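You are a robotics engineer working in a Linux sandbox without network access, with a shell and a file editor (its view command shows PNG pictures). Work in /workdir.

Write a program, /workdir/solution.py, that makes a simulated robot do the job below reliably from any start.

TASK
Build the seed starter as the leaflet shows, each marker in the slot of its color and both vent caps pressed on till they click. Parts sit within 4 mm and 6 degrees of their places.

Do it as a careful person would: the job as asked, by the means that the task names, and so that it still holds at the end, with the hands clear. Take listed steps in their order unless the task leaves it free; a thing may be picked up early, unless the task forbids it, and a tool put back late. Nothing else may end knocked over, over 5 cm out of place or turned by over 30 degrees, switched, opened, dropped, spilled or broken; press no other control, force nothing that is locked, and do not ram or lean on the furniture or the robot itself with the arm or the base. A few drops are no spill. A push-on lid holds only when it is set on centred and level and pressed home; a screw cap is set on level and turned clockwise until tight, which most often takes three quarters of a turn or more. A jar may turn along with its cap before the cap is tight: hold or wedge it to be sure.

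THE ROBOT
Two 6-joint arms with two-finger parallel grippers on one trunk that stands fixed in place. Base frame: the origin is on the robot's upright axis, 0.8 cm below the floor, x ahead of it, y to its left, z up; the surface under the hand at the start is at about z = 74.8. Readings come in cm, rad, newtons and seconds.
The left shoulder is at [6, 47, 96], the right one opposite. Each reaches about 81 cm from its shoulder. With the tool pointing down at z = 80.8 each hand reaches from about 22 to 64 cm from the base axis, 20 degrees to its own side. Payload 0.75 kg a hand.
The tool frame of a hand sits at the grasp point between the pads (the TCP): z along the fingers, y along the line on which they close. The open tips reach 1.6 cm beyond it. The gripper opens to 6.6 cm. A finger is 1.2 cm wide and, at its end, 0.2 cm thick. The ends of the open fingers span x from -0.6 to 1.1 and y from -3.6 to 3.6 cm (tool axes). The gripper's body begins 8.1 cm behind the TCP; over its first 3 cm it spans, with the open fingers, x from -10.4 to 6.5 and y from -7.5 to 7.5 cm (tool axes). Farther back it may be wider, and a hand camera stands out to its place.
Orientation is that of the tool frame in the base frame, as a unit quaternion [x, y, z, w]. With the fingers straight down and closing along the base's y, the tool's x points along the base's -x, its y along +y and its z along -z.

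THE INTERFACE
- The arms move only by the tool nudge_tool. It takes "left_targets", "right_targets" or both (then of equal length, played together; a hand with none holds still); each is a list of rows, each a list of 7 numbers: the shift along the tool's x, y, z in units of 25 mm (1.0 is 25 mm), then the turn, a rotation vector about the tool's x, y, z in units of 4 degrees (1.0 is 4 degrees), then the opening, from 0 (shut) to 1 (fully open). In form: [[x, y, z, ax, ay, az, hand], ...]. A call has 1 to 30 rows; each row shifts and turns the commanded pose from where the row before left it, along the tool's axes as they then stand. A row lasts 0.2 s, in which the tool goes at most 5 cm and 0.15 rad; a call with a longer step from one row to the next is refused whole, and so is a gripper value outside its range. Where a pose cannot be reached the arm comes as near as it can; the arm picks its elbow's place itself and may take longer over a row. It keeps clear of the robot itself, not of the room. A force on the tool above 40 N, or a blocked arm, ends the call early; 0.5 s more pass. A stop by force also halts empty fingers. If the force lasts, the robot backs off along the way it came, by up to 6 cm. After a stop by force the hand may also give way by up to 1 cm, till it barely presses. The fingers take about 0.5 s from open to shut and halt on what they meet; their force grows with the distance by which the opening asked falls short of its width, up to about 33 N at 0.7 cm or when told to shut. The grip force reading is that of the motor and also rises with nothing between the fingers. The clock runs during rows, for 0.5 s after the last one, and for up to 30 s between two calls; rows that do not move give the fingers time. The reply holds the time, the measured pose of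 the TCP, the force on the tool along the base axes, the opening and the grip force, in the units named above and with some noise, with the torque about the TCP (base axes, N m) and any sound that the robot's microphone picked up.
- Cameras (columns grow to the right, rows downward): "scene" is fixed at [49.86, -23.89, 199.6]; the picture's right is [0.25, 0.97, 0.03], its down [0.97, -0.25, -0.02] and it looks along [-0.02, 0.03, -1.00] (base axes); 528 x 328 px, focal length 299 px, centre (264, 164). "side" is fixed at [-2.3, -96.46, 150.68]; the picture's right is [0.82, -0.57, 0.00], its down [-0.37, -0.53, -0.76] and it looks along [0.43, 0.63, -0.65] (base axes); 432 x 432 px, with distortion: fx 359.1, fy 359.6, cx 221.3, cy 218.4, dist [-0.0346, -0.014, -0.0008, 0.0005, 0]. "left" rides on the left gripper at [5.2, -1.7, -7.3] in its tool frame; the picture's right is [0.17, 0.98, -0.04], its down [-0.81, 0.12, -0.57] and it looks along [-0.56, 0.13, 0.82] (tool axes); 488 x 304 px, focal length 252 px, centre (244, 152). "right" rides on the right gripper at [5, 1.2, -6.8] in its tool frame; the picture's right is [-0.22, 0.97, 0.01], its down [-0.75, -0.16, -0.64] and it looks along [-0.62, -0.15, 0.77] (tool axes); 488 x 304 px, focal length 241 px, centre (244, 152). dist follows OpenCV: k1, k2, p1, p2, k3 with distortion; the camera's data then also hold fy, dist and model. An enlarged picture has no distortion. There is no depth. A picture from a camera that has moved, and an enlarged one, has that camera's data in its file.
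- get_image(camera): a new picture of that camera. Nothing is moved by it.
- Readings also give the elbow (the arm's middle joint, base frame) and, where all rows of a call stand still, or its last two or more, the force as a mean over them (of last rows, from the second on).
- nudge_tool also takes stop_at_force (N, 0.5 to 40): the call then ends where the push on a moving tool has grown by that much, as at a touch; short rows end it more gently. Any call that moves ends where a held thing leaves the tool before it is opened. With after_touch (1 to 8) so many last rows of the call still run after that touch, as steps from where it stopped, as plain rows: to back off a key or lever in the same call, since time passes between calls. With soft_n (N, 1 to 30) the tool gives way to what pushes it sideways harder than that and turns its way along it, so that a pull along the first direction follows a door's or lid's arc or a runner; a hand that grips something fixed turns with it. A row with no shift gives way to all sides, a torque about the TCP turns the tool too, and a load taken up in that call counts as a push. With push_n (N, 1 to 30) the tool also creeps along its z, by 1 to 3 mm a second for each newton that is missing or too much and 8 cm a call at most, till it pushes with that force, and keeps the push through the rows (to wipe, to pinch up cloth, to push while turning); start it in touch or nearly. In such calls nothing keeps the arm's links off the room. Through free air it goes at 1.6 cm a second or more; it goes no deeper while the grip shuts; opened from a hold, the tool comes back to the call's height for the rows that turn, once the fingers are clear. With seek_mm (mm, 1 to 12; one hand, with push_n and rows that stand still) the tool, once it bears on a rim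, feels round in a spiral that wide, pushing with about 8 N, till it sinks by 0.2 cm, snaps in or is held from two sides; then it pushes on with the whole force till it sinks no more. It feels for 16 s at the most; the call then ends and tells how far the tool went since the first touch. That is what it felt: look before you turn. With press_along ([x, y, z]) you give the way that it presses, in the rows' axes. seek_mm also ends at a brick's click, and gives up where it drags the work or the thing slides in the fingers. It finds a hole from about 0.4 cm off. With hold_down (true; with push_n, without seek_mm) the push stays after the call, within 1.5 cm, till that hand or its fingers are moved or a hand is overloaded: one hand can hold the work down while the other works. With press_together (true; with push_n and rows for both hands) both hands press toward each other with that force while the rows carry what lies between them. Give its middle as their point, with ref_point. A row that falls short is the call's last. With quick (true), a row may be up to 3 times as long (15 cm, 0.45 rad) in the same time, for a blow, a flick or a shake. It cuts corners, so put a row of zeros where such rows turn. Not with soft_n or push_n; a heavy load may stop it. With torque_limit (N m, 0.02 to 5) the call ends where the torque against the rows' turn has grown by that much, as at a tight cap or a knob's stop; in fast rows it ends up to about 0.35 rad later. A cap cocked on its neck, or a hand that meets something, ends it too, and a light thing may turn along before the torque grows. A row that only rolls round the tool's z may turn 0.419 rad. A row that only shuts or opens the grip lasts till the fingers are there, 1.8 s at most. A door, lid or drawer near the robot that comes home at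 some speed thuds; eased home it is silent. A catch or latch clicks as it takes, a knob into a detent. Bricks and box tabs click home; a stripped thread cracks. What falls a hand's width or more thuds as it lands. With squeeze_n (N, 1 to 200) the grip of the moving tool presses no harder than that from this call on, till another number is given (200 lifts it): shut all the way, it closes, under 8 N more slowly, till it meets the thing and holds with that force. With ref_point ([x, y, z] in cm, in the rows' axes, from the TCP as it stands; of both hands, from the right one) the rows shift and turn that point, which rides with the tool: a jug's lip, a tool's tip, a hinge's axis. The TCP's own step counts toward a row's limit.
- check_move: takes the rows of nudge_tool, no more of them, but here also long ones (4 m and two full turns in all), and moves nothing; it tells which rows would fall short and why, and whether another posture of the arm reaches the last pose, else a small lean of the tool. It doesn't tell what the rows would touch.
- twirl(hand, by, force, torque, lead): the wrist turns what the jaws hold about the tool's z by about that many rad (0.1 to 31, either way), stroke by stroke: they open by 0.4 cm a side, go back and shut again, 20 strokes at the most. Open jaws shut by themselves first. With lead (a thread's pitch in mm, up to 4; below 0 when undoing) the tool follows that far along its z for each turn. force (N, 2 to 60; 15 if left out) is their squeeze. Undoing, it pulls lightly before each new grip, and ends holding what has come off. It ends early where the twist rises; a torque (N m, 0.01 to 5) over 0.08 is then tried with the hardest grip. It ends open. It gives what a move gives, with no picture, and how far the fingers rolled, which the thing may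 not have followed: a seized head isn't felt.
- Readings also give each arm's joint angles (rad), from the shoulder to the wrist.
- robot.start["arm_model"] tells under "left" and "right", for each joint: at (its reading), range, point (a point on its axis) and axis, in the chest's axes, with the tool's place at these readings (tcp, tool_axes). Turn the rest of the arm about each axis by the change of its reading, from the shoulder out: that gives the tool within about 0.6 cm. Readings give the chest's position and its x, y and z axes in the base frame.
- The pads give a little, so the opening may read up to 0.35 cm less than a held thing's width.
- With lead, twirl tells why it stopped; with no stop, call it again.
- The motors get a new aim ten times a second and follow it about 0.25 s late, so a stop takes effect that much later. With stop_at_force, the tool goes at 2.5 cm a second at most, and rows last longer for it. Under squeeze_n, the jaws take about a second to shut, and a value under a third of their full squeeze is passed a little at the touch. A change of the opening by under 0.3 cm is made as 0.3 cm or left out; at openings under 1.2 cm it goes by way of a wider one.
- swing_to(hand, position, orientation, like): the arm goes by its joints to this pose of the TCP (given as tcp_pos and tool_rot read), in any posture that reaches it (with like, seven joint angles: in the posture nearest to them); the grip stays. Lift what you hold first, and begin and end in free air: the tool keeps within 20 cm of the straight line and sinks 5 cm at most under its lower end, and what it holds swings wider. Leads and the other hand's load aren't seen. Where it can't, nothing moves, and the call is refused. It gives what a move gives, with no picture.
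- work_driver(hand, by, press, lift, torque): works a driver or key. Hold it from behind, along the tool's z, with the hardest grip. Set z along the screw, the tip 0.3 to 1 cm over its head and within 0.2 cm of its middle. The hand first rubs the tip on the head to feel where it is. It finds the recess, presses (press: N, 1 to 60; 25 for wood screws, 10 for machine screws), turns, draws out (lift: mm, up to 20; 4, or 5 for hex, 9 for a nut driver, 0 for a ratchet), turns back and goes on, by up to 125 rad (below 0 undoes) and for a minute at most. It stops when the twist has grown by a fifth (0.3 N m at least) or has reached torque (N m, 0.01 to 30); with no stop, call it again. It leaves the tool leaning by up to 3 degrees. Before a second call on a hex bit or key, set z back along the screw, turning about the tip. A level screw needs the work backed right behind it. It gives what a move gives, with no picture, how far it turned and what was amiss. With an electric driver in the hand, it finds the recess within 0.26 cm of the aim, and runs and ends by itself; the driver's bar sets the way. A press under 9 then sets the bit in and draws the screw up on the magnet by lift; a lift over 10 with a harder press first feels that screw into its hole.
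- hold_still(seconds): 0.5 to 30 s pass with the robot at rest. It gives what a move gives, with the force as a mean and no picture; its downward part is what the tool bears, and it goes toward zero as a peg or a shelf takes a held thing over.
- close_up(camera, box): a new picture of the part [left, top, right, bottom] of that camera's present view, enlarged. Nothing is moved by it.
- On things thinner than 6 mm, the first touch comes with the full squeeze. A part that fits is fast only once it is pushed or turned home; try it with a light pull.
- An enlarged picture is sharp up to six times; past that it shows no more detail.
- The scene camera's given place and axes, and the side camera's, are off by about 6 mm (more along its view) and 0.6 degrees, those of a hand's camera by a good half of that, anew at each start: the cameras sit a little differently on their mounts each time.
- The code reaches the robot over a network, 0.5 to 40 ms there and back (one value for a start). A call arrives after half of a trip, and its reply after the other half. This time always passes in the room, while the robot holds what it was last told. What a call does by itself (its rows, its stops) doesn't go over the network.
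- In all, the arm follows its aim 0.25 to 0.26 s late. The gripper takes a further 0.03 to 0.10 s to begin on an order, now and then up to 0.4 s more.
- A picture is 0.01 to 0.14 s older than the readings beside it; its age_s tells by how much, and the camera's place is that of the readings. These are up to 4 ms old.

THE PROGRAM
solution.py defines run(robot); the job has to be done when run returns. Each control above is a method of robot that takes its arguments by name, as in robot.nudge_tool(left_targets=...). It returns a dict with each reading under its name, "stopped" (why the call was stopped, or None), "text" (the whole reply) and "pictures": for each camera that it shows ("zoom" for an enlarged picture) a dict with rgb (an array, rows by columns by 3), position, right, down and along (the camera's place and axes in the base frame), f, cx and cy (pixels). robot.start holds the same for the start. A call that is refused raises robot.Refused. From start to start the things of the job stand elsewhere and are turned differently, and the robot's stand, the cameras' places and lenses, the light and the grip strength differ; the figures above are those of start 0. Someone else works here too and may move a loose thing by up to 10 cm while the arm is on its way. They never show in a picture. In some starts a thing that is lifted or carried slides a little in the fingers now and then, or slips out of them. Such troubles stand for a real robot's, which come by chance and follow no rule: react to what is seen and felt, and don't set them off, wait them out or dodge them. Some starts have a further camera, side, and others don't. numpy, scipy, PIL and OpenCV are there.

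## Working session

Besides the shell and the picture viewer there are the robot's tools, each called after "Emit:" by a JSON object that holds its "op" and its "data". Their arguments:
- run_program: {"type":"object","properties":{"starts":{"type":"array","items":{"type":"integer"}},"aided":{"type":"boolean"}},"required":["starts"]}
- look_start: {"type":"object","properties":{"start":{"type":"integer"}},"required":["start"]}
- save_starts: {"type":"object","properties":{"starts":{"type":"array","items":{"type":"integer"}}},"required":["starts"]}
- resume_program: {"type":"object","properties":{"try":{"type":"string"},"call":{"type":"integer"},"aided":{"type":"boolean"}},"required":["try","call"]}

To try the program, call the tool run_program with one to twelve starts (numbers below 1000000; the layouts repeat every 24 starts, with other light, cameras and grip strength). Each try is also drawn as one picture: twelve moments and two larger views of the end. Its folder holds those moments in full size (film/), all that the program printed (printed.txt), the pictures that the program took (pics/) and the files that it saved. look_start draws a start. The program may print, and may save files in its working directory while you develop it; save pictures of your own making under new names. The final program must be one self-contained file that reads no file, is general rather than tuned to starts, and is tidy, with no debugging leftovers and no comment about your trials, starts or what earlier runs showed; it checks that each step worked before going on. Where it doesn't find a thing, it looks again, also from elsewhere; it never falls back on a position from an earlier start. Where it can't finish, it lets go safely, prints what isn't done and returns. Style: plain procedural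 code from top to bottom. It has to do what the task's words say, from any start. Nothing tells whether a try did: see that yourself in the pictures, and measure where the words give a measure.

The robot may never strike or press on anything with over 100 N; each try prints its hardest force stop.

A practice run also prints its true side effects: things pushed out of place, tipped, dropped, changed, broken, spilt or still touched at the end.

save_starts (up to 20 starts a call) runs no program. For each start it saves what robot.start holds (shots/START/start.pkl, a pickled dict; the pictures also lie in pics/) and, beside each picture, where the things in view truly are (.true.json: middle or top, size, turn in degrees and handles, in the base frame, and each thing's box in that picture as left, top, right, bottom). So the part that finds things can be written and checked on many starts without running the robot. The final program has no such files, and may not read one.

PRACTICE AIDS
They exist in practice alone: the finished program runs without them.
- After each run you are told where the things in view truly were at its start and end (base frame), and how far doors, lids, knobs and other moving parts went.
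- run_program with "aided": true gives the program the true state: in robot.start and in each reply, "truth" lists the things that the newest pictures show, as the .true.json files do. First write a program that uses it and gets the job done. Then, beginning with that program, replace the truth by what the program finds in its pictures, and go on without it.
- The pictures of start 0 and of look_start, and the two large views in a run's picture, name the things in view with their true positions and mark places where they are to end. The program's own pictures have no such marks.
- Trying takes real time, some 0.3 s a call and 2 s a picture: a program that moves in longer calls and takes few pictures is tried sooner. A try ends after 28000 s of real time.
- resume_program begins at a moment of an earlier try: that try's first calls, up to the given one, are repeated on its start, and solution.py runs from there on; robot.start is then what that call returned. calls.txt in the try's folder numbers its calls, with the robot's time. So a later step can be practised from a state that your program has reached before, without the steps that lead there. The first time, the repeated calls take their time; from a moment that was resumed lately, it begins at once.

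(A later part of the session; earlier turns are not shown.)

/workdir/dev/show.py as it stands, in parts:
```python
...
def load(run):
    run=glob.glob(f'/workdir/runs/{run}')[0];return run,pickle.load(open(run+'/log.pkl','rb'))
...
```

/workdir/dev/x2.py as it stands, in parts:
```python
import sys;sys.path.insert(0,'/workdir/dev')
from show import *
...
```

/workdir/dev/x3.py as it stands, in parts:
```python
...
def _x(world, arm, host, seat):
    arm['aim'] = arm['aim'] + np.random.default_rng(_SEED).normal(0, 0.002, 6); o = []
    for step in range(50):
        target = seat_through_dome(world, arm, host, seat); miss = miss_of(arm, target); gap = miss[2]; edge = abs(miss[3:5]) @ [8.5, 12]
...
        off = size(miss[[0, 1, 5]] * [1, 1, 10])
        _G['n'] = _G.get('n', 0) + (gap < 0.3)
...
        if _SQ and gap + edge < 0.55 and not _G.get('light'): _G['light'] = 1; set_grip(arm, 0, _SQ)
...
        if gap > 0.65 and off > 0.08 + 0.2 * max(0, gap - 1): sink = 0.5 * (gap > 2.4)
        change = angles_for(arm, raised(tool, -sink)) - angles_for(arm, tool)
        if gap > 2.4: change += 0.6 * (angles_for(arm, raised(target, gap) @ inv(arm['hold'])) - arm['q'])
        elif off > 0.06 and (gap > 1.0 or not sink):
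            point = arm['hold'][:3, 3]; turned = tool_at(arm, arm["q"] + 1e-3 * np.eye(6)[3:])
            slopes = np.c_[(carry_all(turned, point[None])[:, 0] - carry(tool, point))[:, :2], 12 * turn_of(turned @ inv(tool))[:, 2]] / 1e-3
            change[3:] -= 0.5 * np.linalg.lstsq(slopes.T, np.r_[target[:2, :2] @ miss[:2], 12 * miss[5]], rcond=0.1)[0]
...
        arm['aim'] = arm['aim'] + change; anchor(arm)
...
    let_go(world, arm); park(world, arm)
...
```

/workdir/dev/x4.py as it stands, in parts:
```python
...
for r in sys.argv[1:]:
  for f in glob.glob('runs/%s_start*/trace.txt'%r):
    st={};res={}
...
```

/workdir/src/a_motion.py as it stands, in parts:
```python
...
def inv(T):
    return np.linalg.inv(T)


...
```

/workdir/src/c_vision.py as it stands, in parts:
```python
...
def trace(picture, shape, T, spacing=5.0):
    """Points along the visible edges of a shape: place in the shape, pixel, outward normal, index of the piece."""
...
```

View /workdir/pics/a.png

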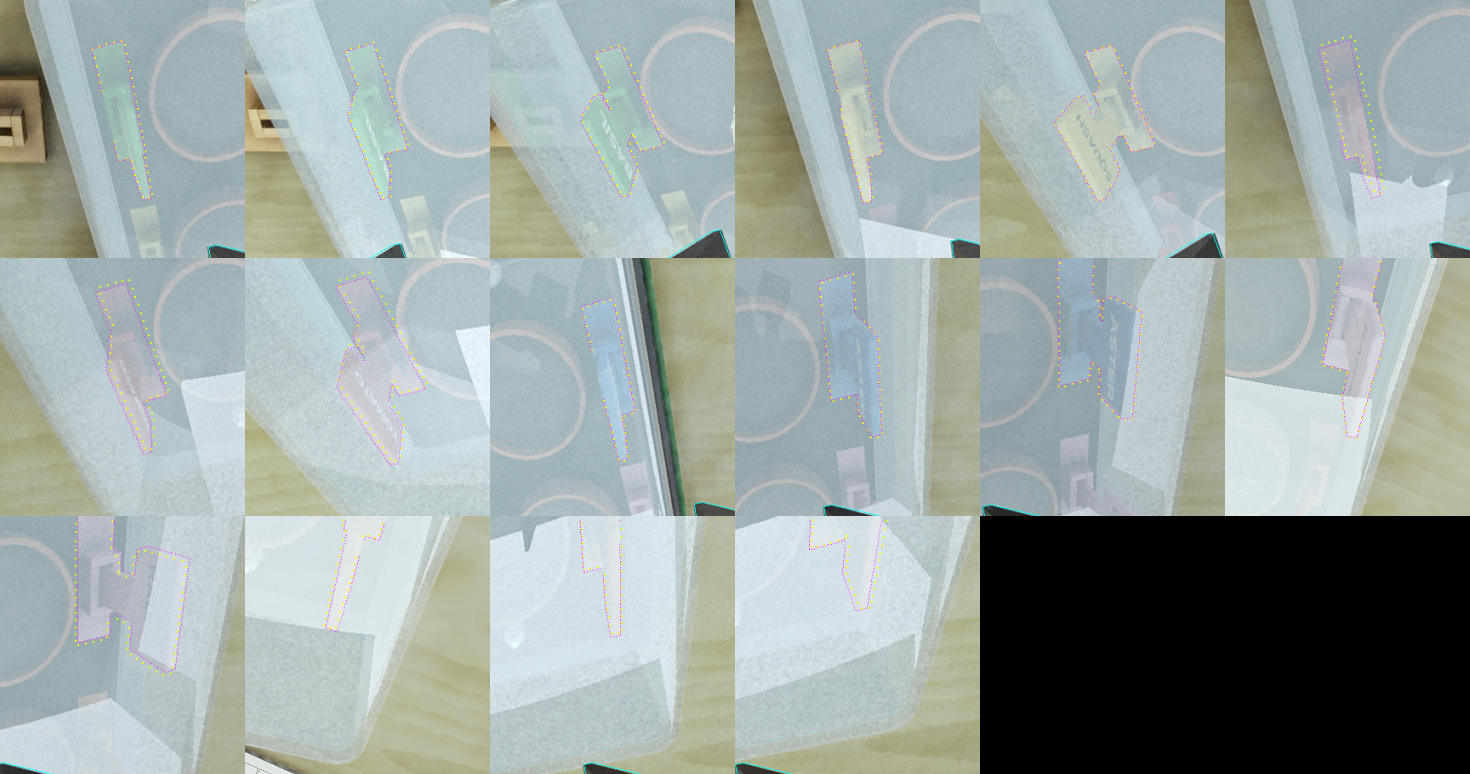

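```bash
cd /workdir && cat > dev/x5.py <<'E'
import sys;sys.path.insert(0,'/workdir/dev')
from show import *
for r in sys.argv[1:]:
    run,L=load(r.replace('_','_start'));o=[];X=[]
    for l in open(run+'/trace.txt'):
        w=l.replace('[','').replace(']','').split()
        if w[1:3]==['lean','step'] and 20<int(w[8])<50 and abs(int(w[6]))+abs(int(w[7]))<16:X.append((int(w[3]),int(w[4])));n=int(w[0])
        if w[1:3]==['lean','dropped'] and X:
            f=[f for f in L['fits'] if f['who']=='inspect_load' and f['at']<=n][-2];cam=(inv(f['r']['pose'])@f['pics'][0]['place'])[:3,3]
            o.append('%s%d,%d'%(L['log'][n-1]['kw']['camera'][0],*(np.mean(X,0)*np.sign(cam[1])).round()));X=[]
    print(r,*o)
E
python3 dev/x5.py 070_121 071_12{3,4,5,6,7,8}; for s in 3 4 5 8; do awk '/STRAIGHT/{if(c&&!n)print s; c=$3; n=0; s=""} $2=="lean"{n++} {s=s "|" substr($0,1,50)}' runs/071_start12$s/trace.txt | sed -n '2p;4p' | cut -c1-200; done; python3 dev/show.py 077_124 $(python3 -c "
import pickle;L=pickle.load(open('/workdir/runs/077_start124/log.pkl','rb'));n=len(L['fits']);print(n-20,n-22)")
```

```text
070_121 r0,8 r-2,3 r-3,2
071_123 l7,8 l9,24 l-2,-7 l-5,5 l0,0 l14,18
071_124 l-6,-6 l12,-4 l-4,-2 l0,-10 l4,0 l4,-2 l6,-1 l6,0
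071_125 l3,-10 l2,-8 l-2,-5 l4,0 l4,-6 l-2,6 l-4,0 l2,-4
071_126 l-2,-2 l0,-4 l1,1 l6,2 l-4,2 l-1,-2 l4,10
071_127 l9,20 l8,5 l12,17 l0,-1 l2,-1 l2,0
071_128 l-11,-3 l2,-1 l4,-13 l-6,4 l-3,-4 l-4,3 l1,4 l-5,0
|1661 STRAIGHT red r|1664     fit#2056 is_slumped 0.00 0 [0. 0. 0.] [-0|1664     fit#2057 is_slumped 0.00 0 [0. -0. 0.] [0|1664     fit#2058 is_slumped 0.00 0 [0. -0. 0.] [0|1664     fit#2059 is_slump
|2198 STRAIGHT red r|2201     fit#2894 is_slumped 0.00 0 [0. 0. 0.] [0.|2201     fit#2895 is_slumped 0.24 4 [-0. 0.26 0.] |2201     fit#2896 is_slumped 0.00 0 [0. -0. 0.] [0|2201     fit#2897 is_slump
|884 STRAIGHT blue r|887     fit#770 is_slumped 0.00 0 [0. 0. 0.] [-0. |887     fit#771 is_slumped 0.00 0 [0. 0. 0.] [-0. |887     fit#772 is_slumped 0.00 0 [0. 0. 0.] [-0. |887     fit#773 is_slumped
|995 STRAIGHT blue l
|1034 STRAIGHT lime l|1037     fit#1088 is_slumped 0.42 35 [-0.15 -0.13 |1037     fit#1089 is_slumped 0.38 35 [-0.03 0.1 -0|1037     fit#1090 is_slumped 0.38 34 [-0.03 0.1 -0|1037     fit#1091 is_slum
|1066 STRAIGHT pink l
|900 STRAIGHT red l
|900 STRAIGHT yellow l
```

View /workdir/pics/a.png

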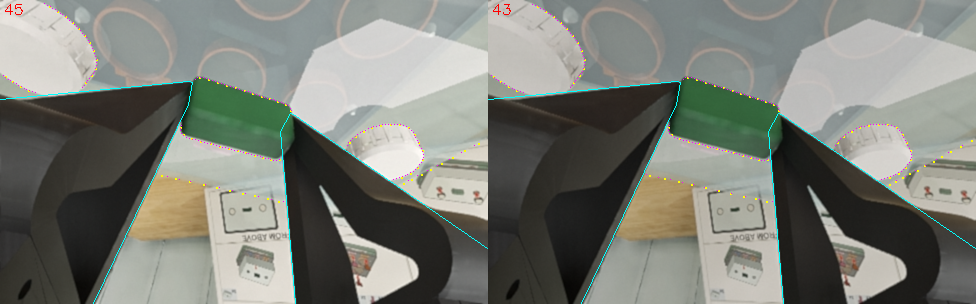

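```bash
cd /workdir && wc -l src/* && cat src/j_upright.py
```

```text
   302 src/a_motion.py
   150 src/b_shapes.py
   213 src/c_vision.py
   260 src/d_survey.py
   379 src/e_plan.py
    53 src/f_travel.py
   241 src/g_look.py
   120 src/h_calib.py
   595 src/i_job.py
   109 src/j_upright.py
    17 src/y_run.py
   111 src/z_log.py
  2550 total
# ---------------------------------------------------------------- setting the markers upright

# A marker has play in its slot and, when jolted, slumps by about 0.11 rad. It stands steady when it is straight, and when it rests
# against a wall at a moderate lean; in between, it teeters on an edge of its foot.
STRAIGHT, RESTING, SLUMPED = 0.011, 0.033, 0.068
FINGERTIP = np.array([0.3, 0.0, 1.6])


def visit(world, marker, inward, rise):
    """Bring a hand over a marker that is in its slot. Gives the arm and the tool's pose at that marker, or None."""
    grips, aside = grips_for(world, marker), -inward * np.sign(marker["seat"][1, 3])
    place = pose_of(marker["host"]) @ flat(0, aside, rise) @ marker["seat"]
    costs = cost_table(world, height_maps(world, marker), grips, [place], 4, 3)[0]
    plan = best_transfer(world, marker, grips, costs, costs, place)
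    plan["arm"]["opening"] = 3.2
    _say('STRAIGHT', _name(marker), plan["arm"]["side"][0])
    return plan if np.isfinite(plan["cost"]) and travel(world, plan["arm"], raised(place, 2.5) @ plan["grip"]) else None


def slot_and_lean(world, arm, marker):
    """Measure a marker in its slot. Gives the seat's pose as this arm sees it, or None, and how far the marker leans."""
    wide, near = look(world, arm, carry(pose_of(marker), 3.5 * UP))
    T, shape = spot_host(world, wide, marker["host"], marker["seat"]), showing(world, marker)
    if T is None:
        return None, 0
    T = T @ marker["seat"]
    found = max((locate([near], shape, T @ swivel(turn, 0), (0.1, 0.08, 0.05, 0.03, 0.02, 0.04)) for turn in np.arange(-0.12, 0.13, 0.04)), key=merit)
    hide(near, shape, found["pose"])
    slot = locate([near], mouth_shape(world, marker), T, (0.1, 0.1, 0.04, 0.001, 0.001, 0.003))
    T = slot["pose"] if slot["share"] > 0.5 else T
    lean = carry(inv(T) @ found["pose"], MARKER_HEIGHT * UP)[1] / MARKER_HEIGHT
    _say('   lean ', np.degrees(lean).round(1))
    return T, lean


def push_marker(world, arm, marker, target, side):
    """Push a marker slowly with the finger on this side, until that finger is over the middle of the slot."""
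    for gap in (0.9, 0.25, 0.02, 0.04):
        left = side * carry(inv(target) @ tool_at(arm), FINGERTIP)[1] + arm["width"] / 2 - gap
        if left > 0.04:
            sway(arm, FINGERTIP, -side * left * target[:3, 1])
        if gap > 0.5:
            seen, clear = slot_and_lean(world, arm, marker)[0], arm["aim"]
            target = target if seen is None else seen
    _say('   lean face', side * carry(inv(target) @ tool_at(arm), FINGERTIP)[1] + arm["width"] / 2)
    ease(arm, clear - arm["aim"], 3)


def straighten(world, marker, tries):
    """Set a marker upright and, for so many tries, steady as well. Tells whether it had to be touched."""
    plan = visit(world, marker, 0, 0.9)
    if not plan:
        return False
    arm = plan["arm"]
    for attempt in range(tries + 6):
        target, lean = slot_and_lean(world, arm, marker)
        teetering = attempt < tries and STRAIGHT < abs(lean) < RESTING
        if abs(lean) < SLUMPED and not teetering:
            break
        settle(arm, raised(target, 0.9) @ plan["grip"], 0.3)
        push_marker(world, arm, marker, target, np.sign(-lean if teetering else lean))
    if attempt:
        glide(arm, raised(tool_at(arm), 2.5))
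    return attempt > 0


def seated_markers(world):
    return sorted((marker for marker in all_of(world, "marker") if marker.get("host")), key=lambda marker: pose_of(marker)[1, 3])


def set_markers_upright(world):
    """Go round the markers until none has had to be touched."""
    for tries in (2, 0, 0, 0) if world["capped"] else (0,):
        if not any([straighten(world, marker, tries) for marker in seated_markers(world)]):
            break


def is_slumped(world, marker):
    """Look through the dome whether a marker leans too far; if it does not show clearly, look from the side."""
    deck, shares = marker["host"], [(0.6, 0)]
    for inward in (0, 7):
        plan = max(shares)[0] < 0.75 and visit(world, marker, inward, 5.5)
        if plan:
            wide, near = map(unveiled, look(world, plan["arm"], carry(pose_of(marker), 3 * UP)))
            T = locate_best(wide, pot_rims(world, deck), pose_of(deck), (0.4, 0.4, 0.05, 0.002, 0.002, 0.002), (0, 0.7))["pose"] @ marker["seat"]
            for lean in (-0.11, -0.06, 0, 0.06, 0.11):
                shape = mouth_shape(world, marker)[:2] + moved(showing(world, marker), pose(0.6 * UP, (lean, 0, 0)) @ pose(-0.6 * UP))
                shares.append((locate([near], shape, T, (0.15, 0.15, 0.05, 0.005, 0.005, 0.01), 0.4)["share"], abs(lean)))
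    _say('   lean veil', _name(marker), *['%.0f' % (100 * share) for share, _ in shares[1:]])
    return max(shares)[1] > SLUMPED


def finish(world):
    """While markers of the finished build have slumped, set the dome aside and build it in again. Gives those that are still slumped."""
    for attempt in range(9):
        slumped = [] if due(world) else [marker for marker in seated_markers(world) if is_slumped(world, marker)]
        if not slumped or attempt == 8:
            return slumped
        world.update(capped=True, things=[thing for thing in world["things"] if thing["kind"] != "cap"])
        dome = all_of(world, "dome")[0]
        dome["pose"] = pose_of(dome)
        plan = plan_relay(world, dome, dome["pose"])
        if not plan:
            return slumped
        dome["host"] = None
        carry_out(world, plan)
        build(world)
```

```bash
cd /workdir && cat dev/x3.py && cat mkh && cat xx && cat src/y_run.py
```

```text
_LOW, _SEED, _SQ = -0.1, None, 4
def _x(world, arm, host, seat):
    arm['aim'] = arm['aim'] + np.random.default_rng(_SEED).normal(0, 0.002, 6); o = []
    for step in range(50):
        target = seat_through_dome(world, arm, host, seat); miss = miss_of(arm, target); gap = miss[2]; edge = abs(miss[3:5]) @ [8.5, 12]
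        if gap < 1.3: o.append('%d:%d,%d,%d' % tuple(100 * miss[[2, 0, 1, 5]] * [1, 1, 1, 12]) + _last())
        off = size(miss[[0, 1, 5]] * [1, 1, 10])
        _G['n'] = _G.get('n', 0) + (gap < 0.3)
        if _G['n'] > 4 or gap - edge < _LOW and (gap < 0.55 or off < 0.08): break
        if _SQ and gap + edge < 0.55 and not _G.get('light'): _G['light'] = 1; set_grip(arm, 0, _SQ)
        tool = tool_at(arm); sink = 0.5 if gap > 2.4 else 0.25 if gap > 1.3 else 0.13 if gap > .4 else 0.09
        if gap > 0.65 and off > 0.08 + 0.2 * max(0, gap - 1): sink = 0.5 * (gap > 2.4)
        change = angles_for(arm, raised(tool, -sink)) - angles_for(arm, tool)
        if gap > 2.4: change += 0.6 * (angles_for(arm, raised(target, gap) @ inv(arm['hold'])) - arm['q'])
        elif off > 0.06 and (gap > 1.0 or not sink):
            point = arm['hold'][:3, 3]; turned = tool_at(arm, arm["q"] + 1e-3 * np.eye(6)[3:])
            slopes = np.c_[(carry_all(turned, point[None])[:, 0] - carry(tool, point))[:, :2], 12 * turn_of(turned @ inv(tool))[:, 2]] / 1e-3
            change[3:] -= 0.5 * np.linalg.lstsq(slopes.T, np.r_[target[:2, :2] @ miss[:2], 12 * miss[5]], rcond=0.1)[0]
        if gap < 1.3: o[-1] += '*' * (not sink)
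        arm['aim'] = arm['aim'] + change; anchor(arm)
    set_grip(arm, arm["gauge"] + 1.2); inspect_load(world, arm, look(world, arm)); m2 = miss_of(arm, target)
    let_go(world, arm); park(world, arm)
    _say('XX', *o, 'tilt', (100 * miss[3:5] * [8.5, 12]).round(), 'D', (100 * m2[:3]).round(), _tilts(world, arm))
#!/bin/bash
# mkh RUN PICKCALL CALL: resume with the dome in hand
cd /workdir; f=dev/h_$1_$3.txt
[ -f $f ] || python3 - "$@" > $f <<'P'
import sys;sys.path.insert(0,'/workdir/dev')
from show import *
run,L=load(sys.argv[1].replace('_','_start'));p,n=map(int,sys.argv[2:4])
w=pickle.loads([w for k,w in L['worlds'] if k==p][-1]);c=L['log'][n-1];i=int('right_targets' in c['kw']);arm=w['arms'][i]
F=[f for f in L['fits'] if f['who']=='inspect_load' and f['at']<=n][-2];take_readings(arm,[c for c in L['log'][:F['at']] if 'aim' in c][-1]['r'])
print('_H=%r'%((i,c['aim'].tolist(),(inv(tool_at(arm))@F['r']['pose']).tolist()),))
P
./mk $1 $2; cat $f >> solution.py; cat >> solution.py <<'P'
def build(world):
    arm = world['arms'][_H[0]]; dome = all_of(world, 'dome')[0]; forget(world, dome); host = host_for(world, 'dome')
    arm.update(load=dome, aim=np.array(_H[1]), hold=np.array(_H[2]), gauge=arm['width'], opening=0.0, parked=False, sounds=[]); arm['width seen'] = arm['width']
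    seat = inv(pose_of(host)) @ best_turn(world, arm, pose_of(host) @ seat_poses(world, 'dome')[0], 2)
    _x(world, arm, host, seat)
def finish(world): return []
def _tilts(world, arm):
    S = ['-'] * 6
    for x in arm['robot'].get_image(camera='scene').get('truth') or []:
        if x['name'].endswith('marker'): S[['tomato', 'squash', 'basil', 'carrot', 'radish', 'aster'].index(x['name'].split()[0])] = str(min(int(x['tilt']), 9))
    return '<%s>' % ''.join(S)
def _last():
    S = ['-'] * 6
    for x in [c for c in _G['L'].log if c.get('r', {}).get('truth')][-1]['r']['truth']:
        if x['name'].endswith('marker'): S[['tomato', 'squash', 'basil', 'carrot', 'radish', 'aster'].index(x['name'].split()[0])] = str(min(int(x['tilt']), 9))
    S = '<%s>' % ''.join(S); new = S != _G.get('S'); _G['S'] = S
    return S * new
P
cat dev/x3.py >> solution.py; echo "$4" >> solution.py
#!/bin/bash
for n in "$@"; do grep -h "XX\|TEXT\|Error\|REFUSED" /workdir/runs/${n}_start*/trace.txt | cut -d' ' -f3- | cut -c1-900; done
def run(robot):
    world = {"robot": robot, "arms": [make_arm(robot, side) for side in ("left", "right")],
             "scene": make_picture(robot.start["pictures"]["scene"]), "errors": np.zeros(2 * len(ARM_DOUBT) + len(SCENE_DOUBT)),
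             "table": TABLE_GUESS, "room": np.full(MAP_CELLS, TABLE_GUESS + 15, np.float32), "corners": np.zeros((0, 3)),
             "scale": 1.0, "things": [], "racked": list(COLOURS), "vacant": [], "dropped": set(), "paints": {}, "capped": False}
    slumped = []
    try:
        if get_bearings(world):
            build(world)
            slumped = finish(world)
    except robot.Refused as refusal:
        print("A call was refused:", refusal)
    for arm in world["arms"]:
        put_back(world, arm)
        park(world, arm)
    faults = [f"{len(open_seats(world, kind))} x {kind} not built in" for kind in due(world)] + [f"the {marker['colour']} marker leans" for marker in slumped]
    print("Not done: " + ", ".join(faults) if faults else "The seed starter is built.")
```

```bash
cd /workdir && cat src/a_motion.py
```

```text
"""Builds the seed starter: legs, deck, pots, markers, dome and vent caps go onto the reservoir in that order.

Lengths are in cm, angles in rad; a pose is a 4 x 4 matrix in the base frame unless said otherwise.
"""
import itertools
import re

import cv2
import numpy as np
from scipy.ndimage import gaussian_filter
from scipy.optimize import least_squares, linear_sum_assignment
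from scipy.spatial.transform import Rotation

# ---------------------------------------------------------------- poses

UP = np.array([0.0, 0.0, 1.0])


def unit(v):
    v = np.asarray(v, float)
    return v / (np.linalg.norm(v, axis=-1, keepdims=True) + 1e-12)


def size(v):
    return np.linalg.norm(v, axis=-1)


def wrap(angle, period=2 * np.pi):
    return (angle + period / 2) % period - period / 2


def pose(shift=(0, 0, 0), turn=(0, 0, 0)):
    T = np.eye(4)
    T[:3, :3] = cv2.Rodrigues(np.array(turn, float))[0]
    T[:3, 3] = shift
    return T


def swivel(angle, axis=2):
    """Poses turned about one axis, as many as there are angles."""
    T = np.tile(np.eye(4), np.shape(angle) + (1, 1))
    i, j = (axis + 1) % 3, (axis + 2) % 3
    T[..., i, i] = T[..., j, j] = np.cos(angle)
    T[..., j, i], T[..., i, j] = np.sin(angle), -np.sin(angle)
    return T


def flat(x, y, z, yaw=0.0):
    x, y, z, yaw = np.broadcast_arrays(x, y, z, yaw)
    T = swivel(yaw)
    T[..., :3, 3] = np.stack([x, y, z], -1)
    return T


def inv(T):
    return np.linalg.inv(T)


def carry(T, points):
    return np.asarray(points, float) @ T[:3, :3].T + T[:3, 3]


def carry_all(poses, points):
    return points @ np.swapaxes(poses[..., :3, :3], -1, -2) + poses[..., None, :3, 3]


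def turn_of(T):
    return Rotation.from_matrix(T[..., :3, :3]).as_rotvec()


def twist(T):
    return np.concatenate([T[..., :3, 3], turn_of(T)], -1)


def yaw_of(T):
    return np.arctan2(T[1, 0] - T[0, 1], T[0, 0] + T[1, 1])


def tilt_of(T):
    return np.arccos(np.clip(T[..., 2, 2], -1, 1))


def apart(a, b):
    """How far two poses differ, in cm at the edge of a large part."""
    return size(twist(inv(a) @ b) * [1, 1, 1, 12, 12, 12])


def raised(T, height):
    return flat(0, 0, height) @ T


def hand_pose(point, yaw, lean=0.0):
    """Tool pose with level jaws; the fingers point down and, by lean, toward the heading yaw."""
    return flat(*point, yaw) @ swivel(np.pi - lean, 1)


# ---------------------------------------------------------------- arms

# Angles of an arm: heading, slope of the upper arm, bend of the elbow, roll, pitch and spin of the hand.
LOWEST = np.array([-2.6, -1.2, 0.3, -2.3, 0.17, -2.85])
HIGHEST = np.array([2.6, 1.412, 2.7, 2.3, 2.1, 2.85])
# How far an arm may be from its readings: joint offsets, sag, shift of the shoulder, shift and turn of the tool.
ARM_DOUBT = np.array([0.03] * 5 + [0.1] + [0.02] * 4 + [0.3] * 3 + [0.15] * 3 + [0.01] * 3)
FULL_OPENING = 6.6


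def make_arm(robot, side):
    model = robot.start["arm_model"][side]
    shoulder, elbow, wrist = np.array(model["point"])[[1, 3, 5]]
    arm = {"robot": robot, "side": side, "shoulder": shoulder + robot.start["chest position"],
           "links": size([elbow - shoulder, wrist - elbow, model["tcp"] - wrist]),
           "errors": np.zeros(len(ARM_DOUBT)), "play": np.array([5, 14, 8, 2, 2, 5]) / 1000,
           "opening": FULL_OPENING, "load": None, "hold": None, "gauge": 0.0, "parked": False, "direction": 0,
           "sounds": [], "failures": []}
    take_readings(arm, robot.start)
    arm["aim"] = arm["q"]
    return arm


def forward(arm, q):
    upper, fore, hand = (pose(length * UP) for length in arm["links"])
    q = np.moveaxis(q, -1, 0)
    return (pose(arm["shoulder"]) @ swivel(q[0]) @ swivel(q[1], 1) @ upper @ swivel(q[2], 1) @ fore
            @ swivel(q[3]) @ swivel(q[4], 1) @ hand @ swivel(q[5]))


def inverse(arm, T, least_bend=0.0):
    """Angles for tool poses, elbow up. Out of reach, the arm points toward the pose with the least bend."""
    upper, fore, hand = arm["links"]
    x, y, z = np.moveaxis(T[..., :3, 3] - hand * T[..., :3, 2] - arm["shoulder"], -1, 0)
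    heading = np.arctan2(y, x)
    bend = np.arccos(np.clip((x * x + y * y + z * z - upper ** 2 - fore ** 2) / (2 * upper * fore), -1, np.cos(least_bend)))
    slope = np.arctan2(np.hypot(x, y), z) - np.arctan2(fore * np.sin(bend), upper + fore * np.cos(bend))
    M = swivel(-slope - bend, 1) @ swivel(-heading) @ T
    return np.stack([heading, slope, bend, np.arctan2(M[..., 1, 2], M[..., 0, 2]), tilt_of(M),
                     np.arctan2(M[..., 2, 1], -M[..., 2, 0])], -1)


def burden(q):
    """The pull of gravity on each joint, 1 at its worst."""
    _, slope, bend, roll, pitch, _ = np.moveaxis(q, -1, 0)
    out, rise = np.sin(slope + bend), np.cos(slope + bend)
    return np.stack([0 * out, 0.6 * np.sin(slope) + 0.4 * out, out, -out * np.sin(roll) * np.sin(pitch),
                     out * np.cos(roll) * np.cos(pitch) + rise * np.sin(pitch), 0 * out], -1)


def joint_errors(q, errors):
    return errors[:6] + burden(q) * np.r_[0, errors[6:10], 0]


def tool_at(arm, q=None, errors=None):
    """Where the tool truly is when the motors read q."""
    q, errors = arm["q"] if q is None else q, arm["errors"] if errors is None else errors
    return pose(errors[10:13]) @ forward(arm, q + joint_errors(q, errors)) @ pose(errors[13:16], errors[16:19])


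def angles_for(arm, T, least_bend=0.0):
    errors = arm["errors"]
    q = inverse(arm, pose(-errors[10:13]) @ T @ inv(pose(errors[13:16], errors[16:19])), least_bend)
    return q - joint_errors(q - joint_errors(q, errors), errors)


def lead(arm, q, direction):
    """How far the motors' aim has to run ahead of joints that are to move in the given directions."""
    load = burden(q)
    return load * [0, -0.026, -0.006, 0, 0, 0] + direction * arm["play"] * np.where(np.arange(6) == 1, load / 0.85, 1)


def take_readings(arm, reply):
    side = arm["side"]
    arm["q"] = inverse(arm, pose(reply[side + "_tcp_pos"], Rotation.from_quat(reply[side + "_tool_rot"]).as_rotvec()))
    arm["width"], arm["joints"] = reply[side + "_width"], reply[side + "_joint angles"]
    arm["force"] = np.array(reply.get(side + "_mean force", reply[side + "_force"]))


def anchor(arm):
    """Give the motors their aim outright, where it is no longer known from the steps so far."""
    T = forward(arm, arm["aim"])
    try:
        take_readings(arm, arm["robot"].swing_to(hand=arm["side"], position=T[:3, 3].tolist(),
                                                 orientation=Rotation.from_matrix(T[:3, :3]).as_quat().tolist(), like=arm["joints"]))
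    except arm["robot"].Refused:
        arm["aim"] = inverse(arm, raised(T, -1))


def send(arm, aims, **options):
    """Lead the motors' aim through these angles, one row each. Tells whether all rows ran."""
    rows, last = [], forward(arm, arm["aim"])
    for T in forward(arm, np.array(aims)):
        step = twist(inv(last) @ T)
        for left in range(int(max(size(step[:3]) / 4.9, size(step[3:]) / 0.145)) + 1, 0, -1):
            step = twist(inv(last) @ T) / left
            rows.append([*(step[:3] / 2.5).tolist(), *(np.degrees(step[3:]) / 4).tolist(), float(arm["opening"] / FULL_OPENING)])
            last = last @ pose(step[:3], step[3:])
    arm["parked"] = False
    for first in range(0, len(rows), 30):
        reply = arm["robot"].nudge_tool(**{arm["side"] + "_targets": rows[first:first + 30]}, **options)
        take_readings(arm, reply)
        arm["sounds"] += re.findall(r"\b(?:snap|click|pop)\b", "".join(re.findall("heard.*", reply["text"])))
        if reply["stopped"] or "out of reach" in reply["text"] or "push_n" in options:
            arm["aim"], arm["direction"] = arm["q"] + lead(arm, arm["q"], 0), 0
            if "now the measured one" not in reply["text"]:
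                anchor(arm)
            return False
    arm["aim"] = aims[-1]
    return True


def follow(arm, path, touching=False, start=None):
    """Take the joints through a path of angles, allowing for their friction. A miss in free air corrects later aims."""
    at, aims = arm["q"] if start is None else start, []
    for q in path:
        moving = abs(q - at) > 0.0015
        arm["direction"], at = np.where(moving, np.sign(q - at), arm["direction"]), np.where(moving, q, at)
        aims.append(q + lead(arm, q, arm["direction"]))
    done = send(arm, aims + aims[-1:])
    if done and not touching:
        miss = arm["q"] - path[-1]
        arm["aim"] = arm["aim"] + 0.6 * miss / max(1, abs(miss).max() / 0.025)
    return done


def line(start, goal, count=12):
    shares = np.linspace(0, 1, count)[:, None]
    poses = np.tile(start, (count, 1, 1))
    poses[:, :3, :3] = start[:3, :3] @ Rotation.from_rotvec(shares * turn_of(inv(start) @ goal)).as_matrix()
    poses[:, :3, 3] += shares * (goal[:3, 3] - start[:3, 3])
    return poses


def paced(arm, poses, stride):
    """Angles, row by row, that pass through the poses at up to stride cm a row with a gentle start and end."""
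    angles = np.clip(angles_for(arm, poses, LOWEST[2]), LOWEST - 0.1, HIGHEST + 0.03)
    steps = twist(inv(poses[:-1]) @ poses[1:])
    run = np.r_[0, np.cumsum(np.maximum(size(steps[:, :3]), 30 * np.maximum(size(steps[:, 3:]), 0.6 * abs(np.diff(angles, axis=0)).max(1))))]
    speeds = [1.0]
    while sum(speeds) * stride / 3 < run[-1]:
        count = len(speeds) + 1
        speeds = [min(k + 1, count - k, 3) for k in range(count)]
    at = np.cumsum(speeds) / sum(speeds) * run[-1]
    return list(np.column_stack([np.interp(at, run, column) for column in angles.T]))


def glide(arm, *goals, stride=1.5, touching=False):
    """Move the tool in straight lines from goal to goal."""
    stops = [tool_at(arm), *goals]
    return follow(arm, [q for a, b in zip(stops, stops[1:]) for q in paced(arm, line(a, b), stride)], touching)


def settle(arm, goal, tolerance=0.2):
    for _ in range(3):
        miss = twist(inv(goal) @ tool_at(arm))
        if (size(miss[:3]) < tolerance and size(miss[3:]) < tolerance / 8) or arm["force"][2] > 18:
            break
        glide(arm, goal)


def shift(arm, *steps, stride=0.4):
    """Move on by these steps without turning, which is the finest motion that the arm has."""
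    tool, aims = tool_at(arm), []
    start = pose(-forward(arm, angles_for(arm, tool))[:3, 3]) @ forward(arm, arm["aim"])
    for step in steps:
        count = int(size(step) / stride) + 1
        for _ in range(count):
            tool = pose(step / count) @ tool
            aims.append(inverse(arm, pose(forward(arm, angles_for(arm, tool))[:3, 3]) @ start))
        aims.append(aims[-1])
    return send(arm, aims)


def ease(arm, change, rows):
    """Move the motors' aim on by these angles."""
    return send(arm, [arm["aim"] + change * min(row / rows, 1) for row in range(1, rows + 2)])


def sway(arm, point, step, turn=0.0, sink=0.0):
    """Move a point of the hand slowly by a small level step, and turn it about the upright, with the wrist alone; the arm may sink meanwhile."""
    tool, turned = tool_at(arm), tool_at(arm, arm["q"] + 1e-3 * np.eye(6)[3:])
    slopes = np.c_[(carry_all(turned, point[None])[:, 0] - carry(tool, point))[:, :2], 12 * turn_of(turned @ inv(tool))[:, 2]] / 1e-3
    wrist = np.linalg.lstsq(slopes.T, np.r_[step[:2], 12 * turn], rcond=0.1)[0]
    return ease(arm, np.r_[0, 0, 0, wrist] + angles_for(arm, raised(tool, -sink)) - angles_for(arm, tool), int(size(step) / 0.1) + 2)


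def jaw_width(arm):
    return arm["gauge"] if arm["load"] else arm["width"]


def set_grip(arm, opening, squeeze=200):
    arm["opening"] = min(opening, FULL_OPENING)
    send(arm, [arm["aim"]] * 4, squeeze_n=squeeze)


def measure_play(arm):
    """Rock all joints to and fro to learn how much motion their friction swallows."""
    middle, lags = arm["aim"], []
    for direction in (1, -1, 1):
        send(arm, [middle + direction * 0.01 * k for k in (1, 2, 3, 4, 4)])
        lags.append(arm["aim"] - arm["q"])
    expected = lead(arm, middle, 1) - lead(arm, middle, -1)
    arm["play"][:3] *= np.clip(((lags[0] + lags[2]) / 2 - lags[1]) / expected, 0.5, 1.8)[:3]
```

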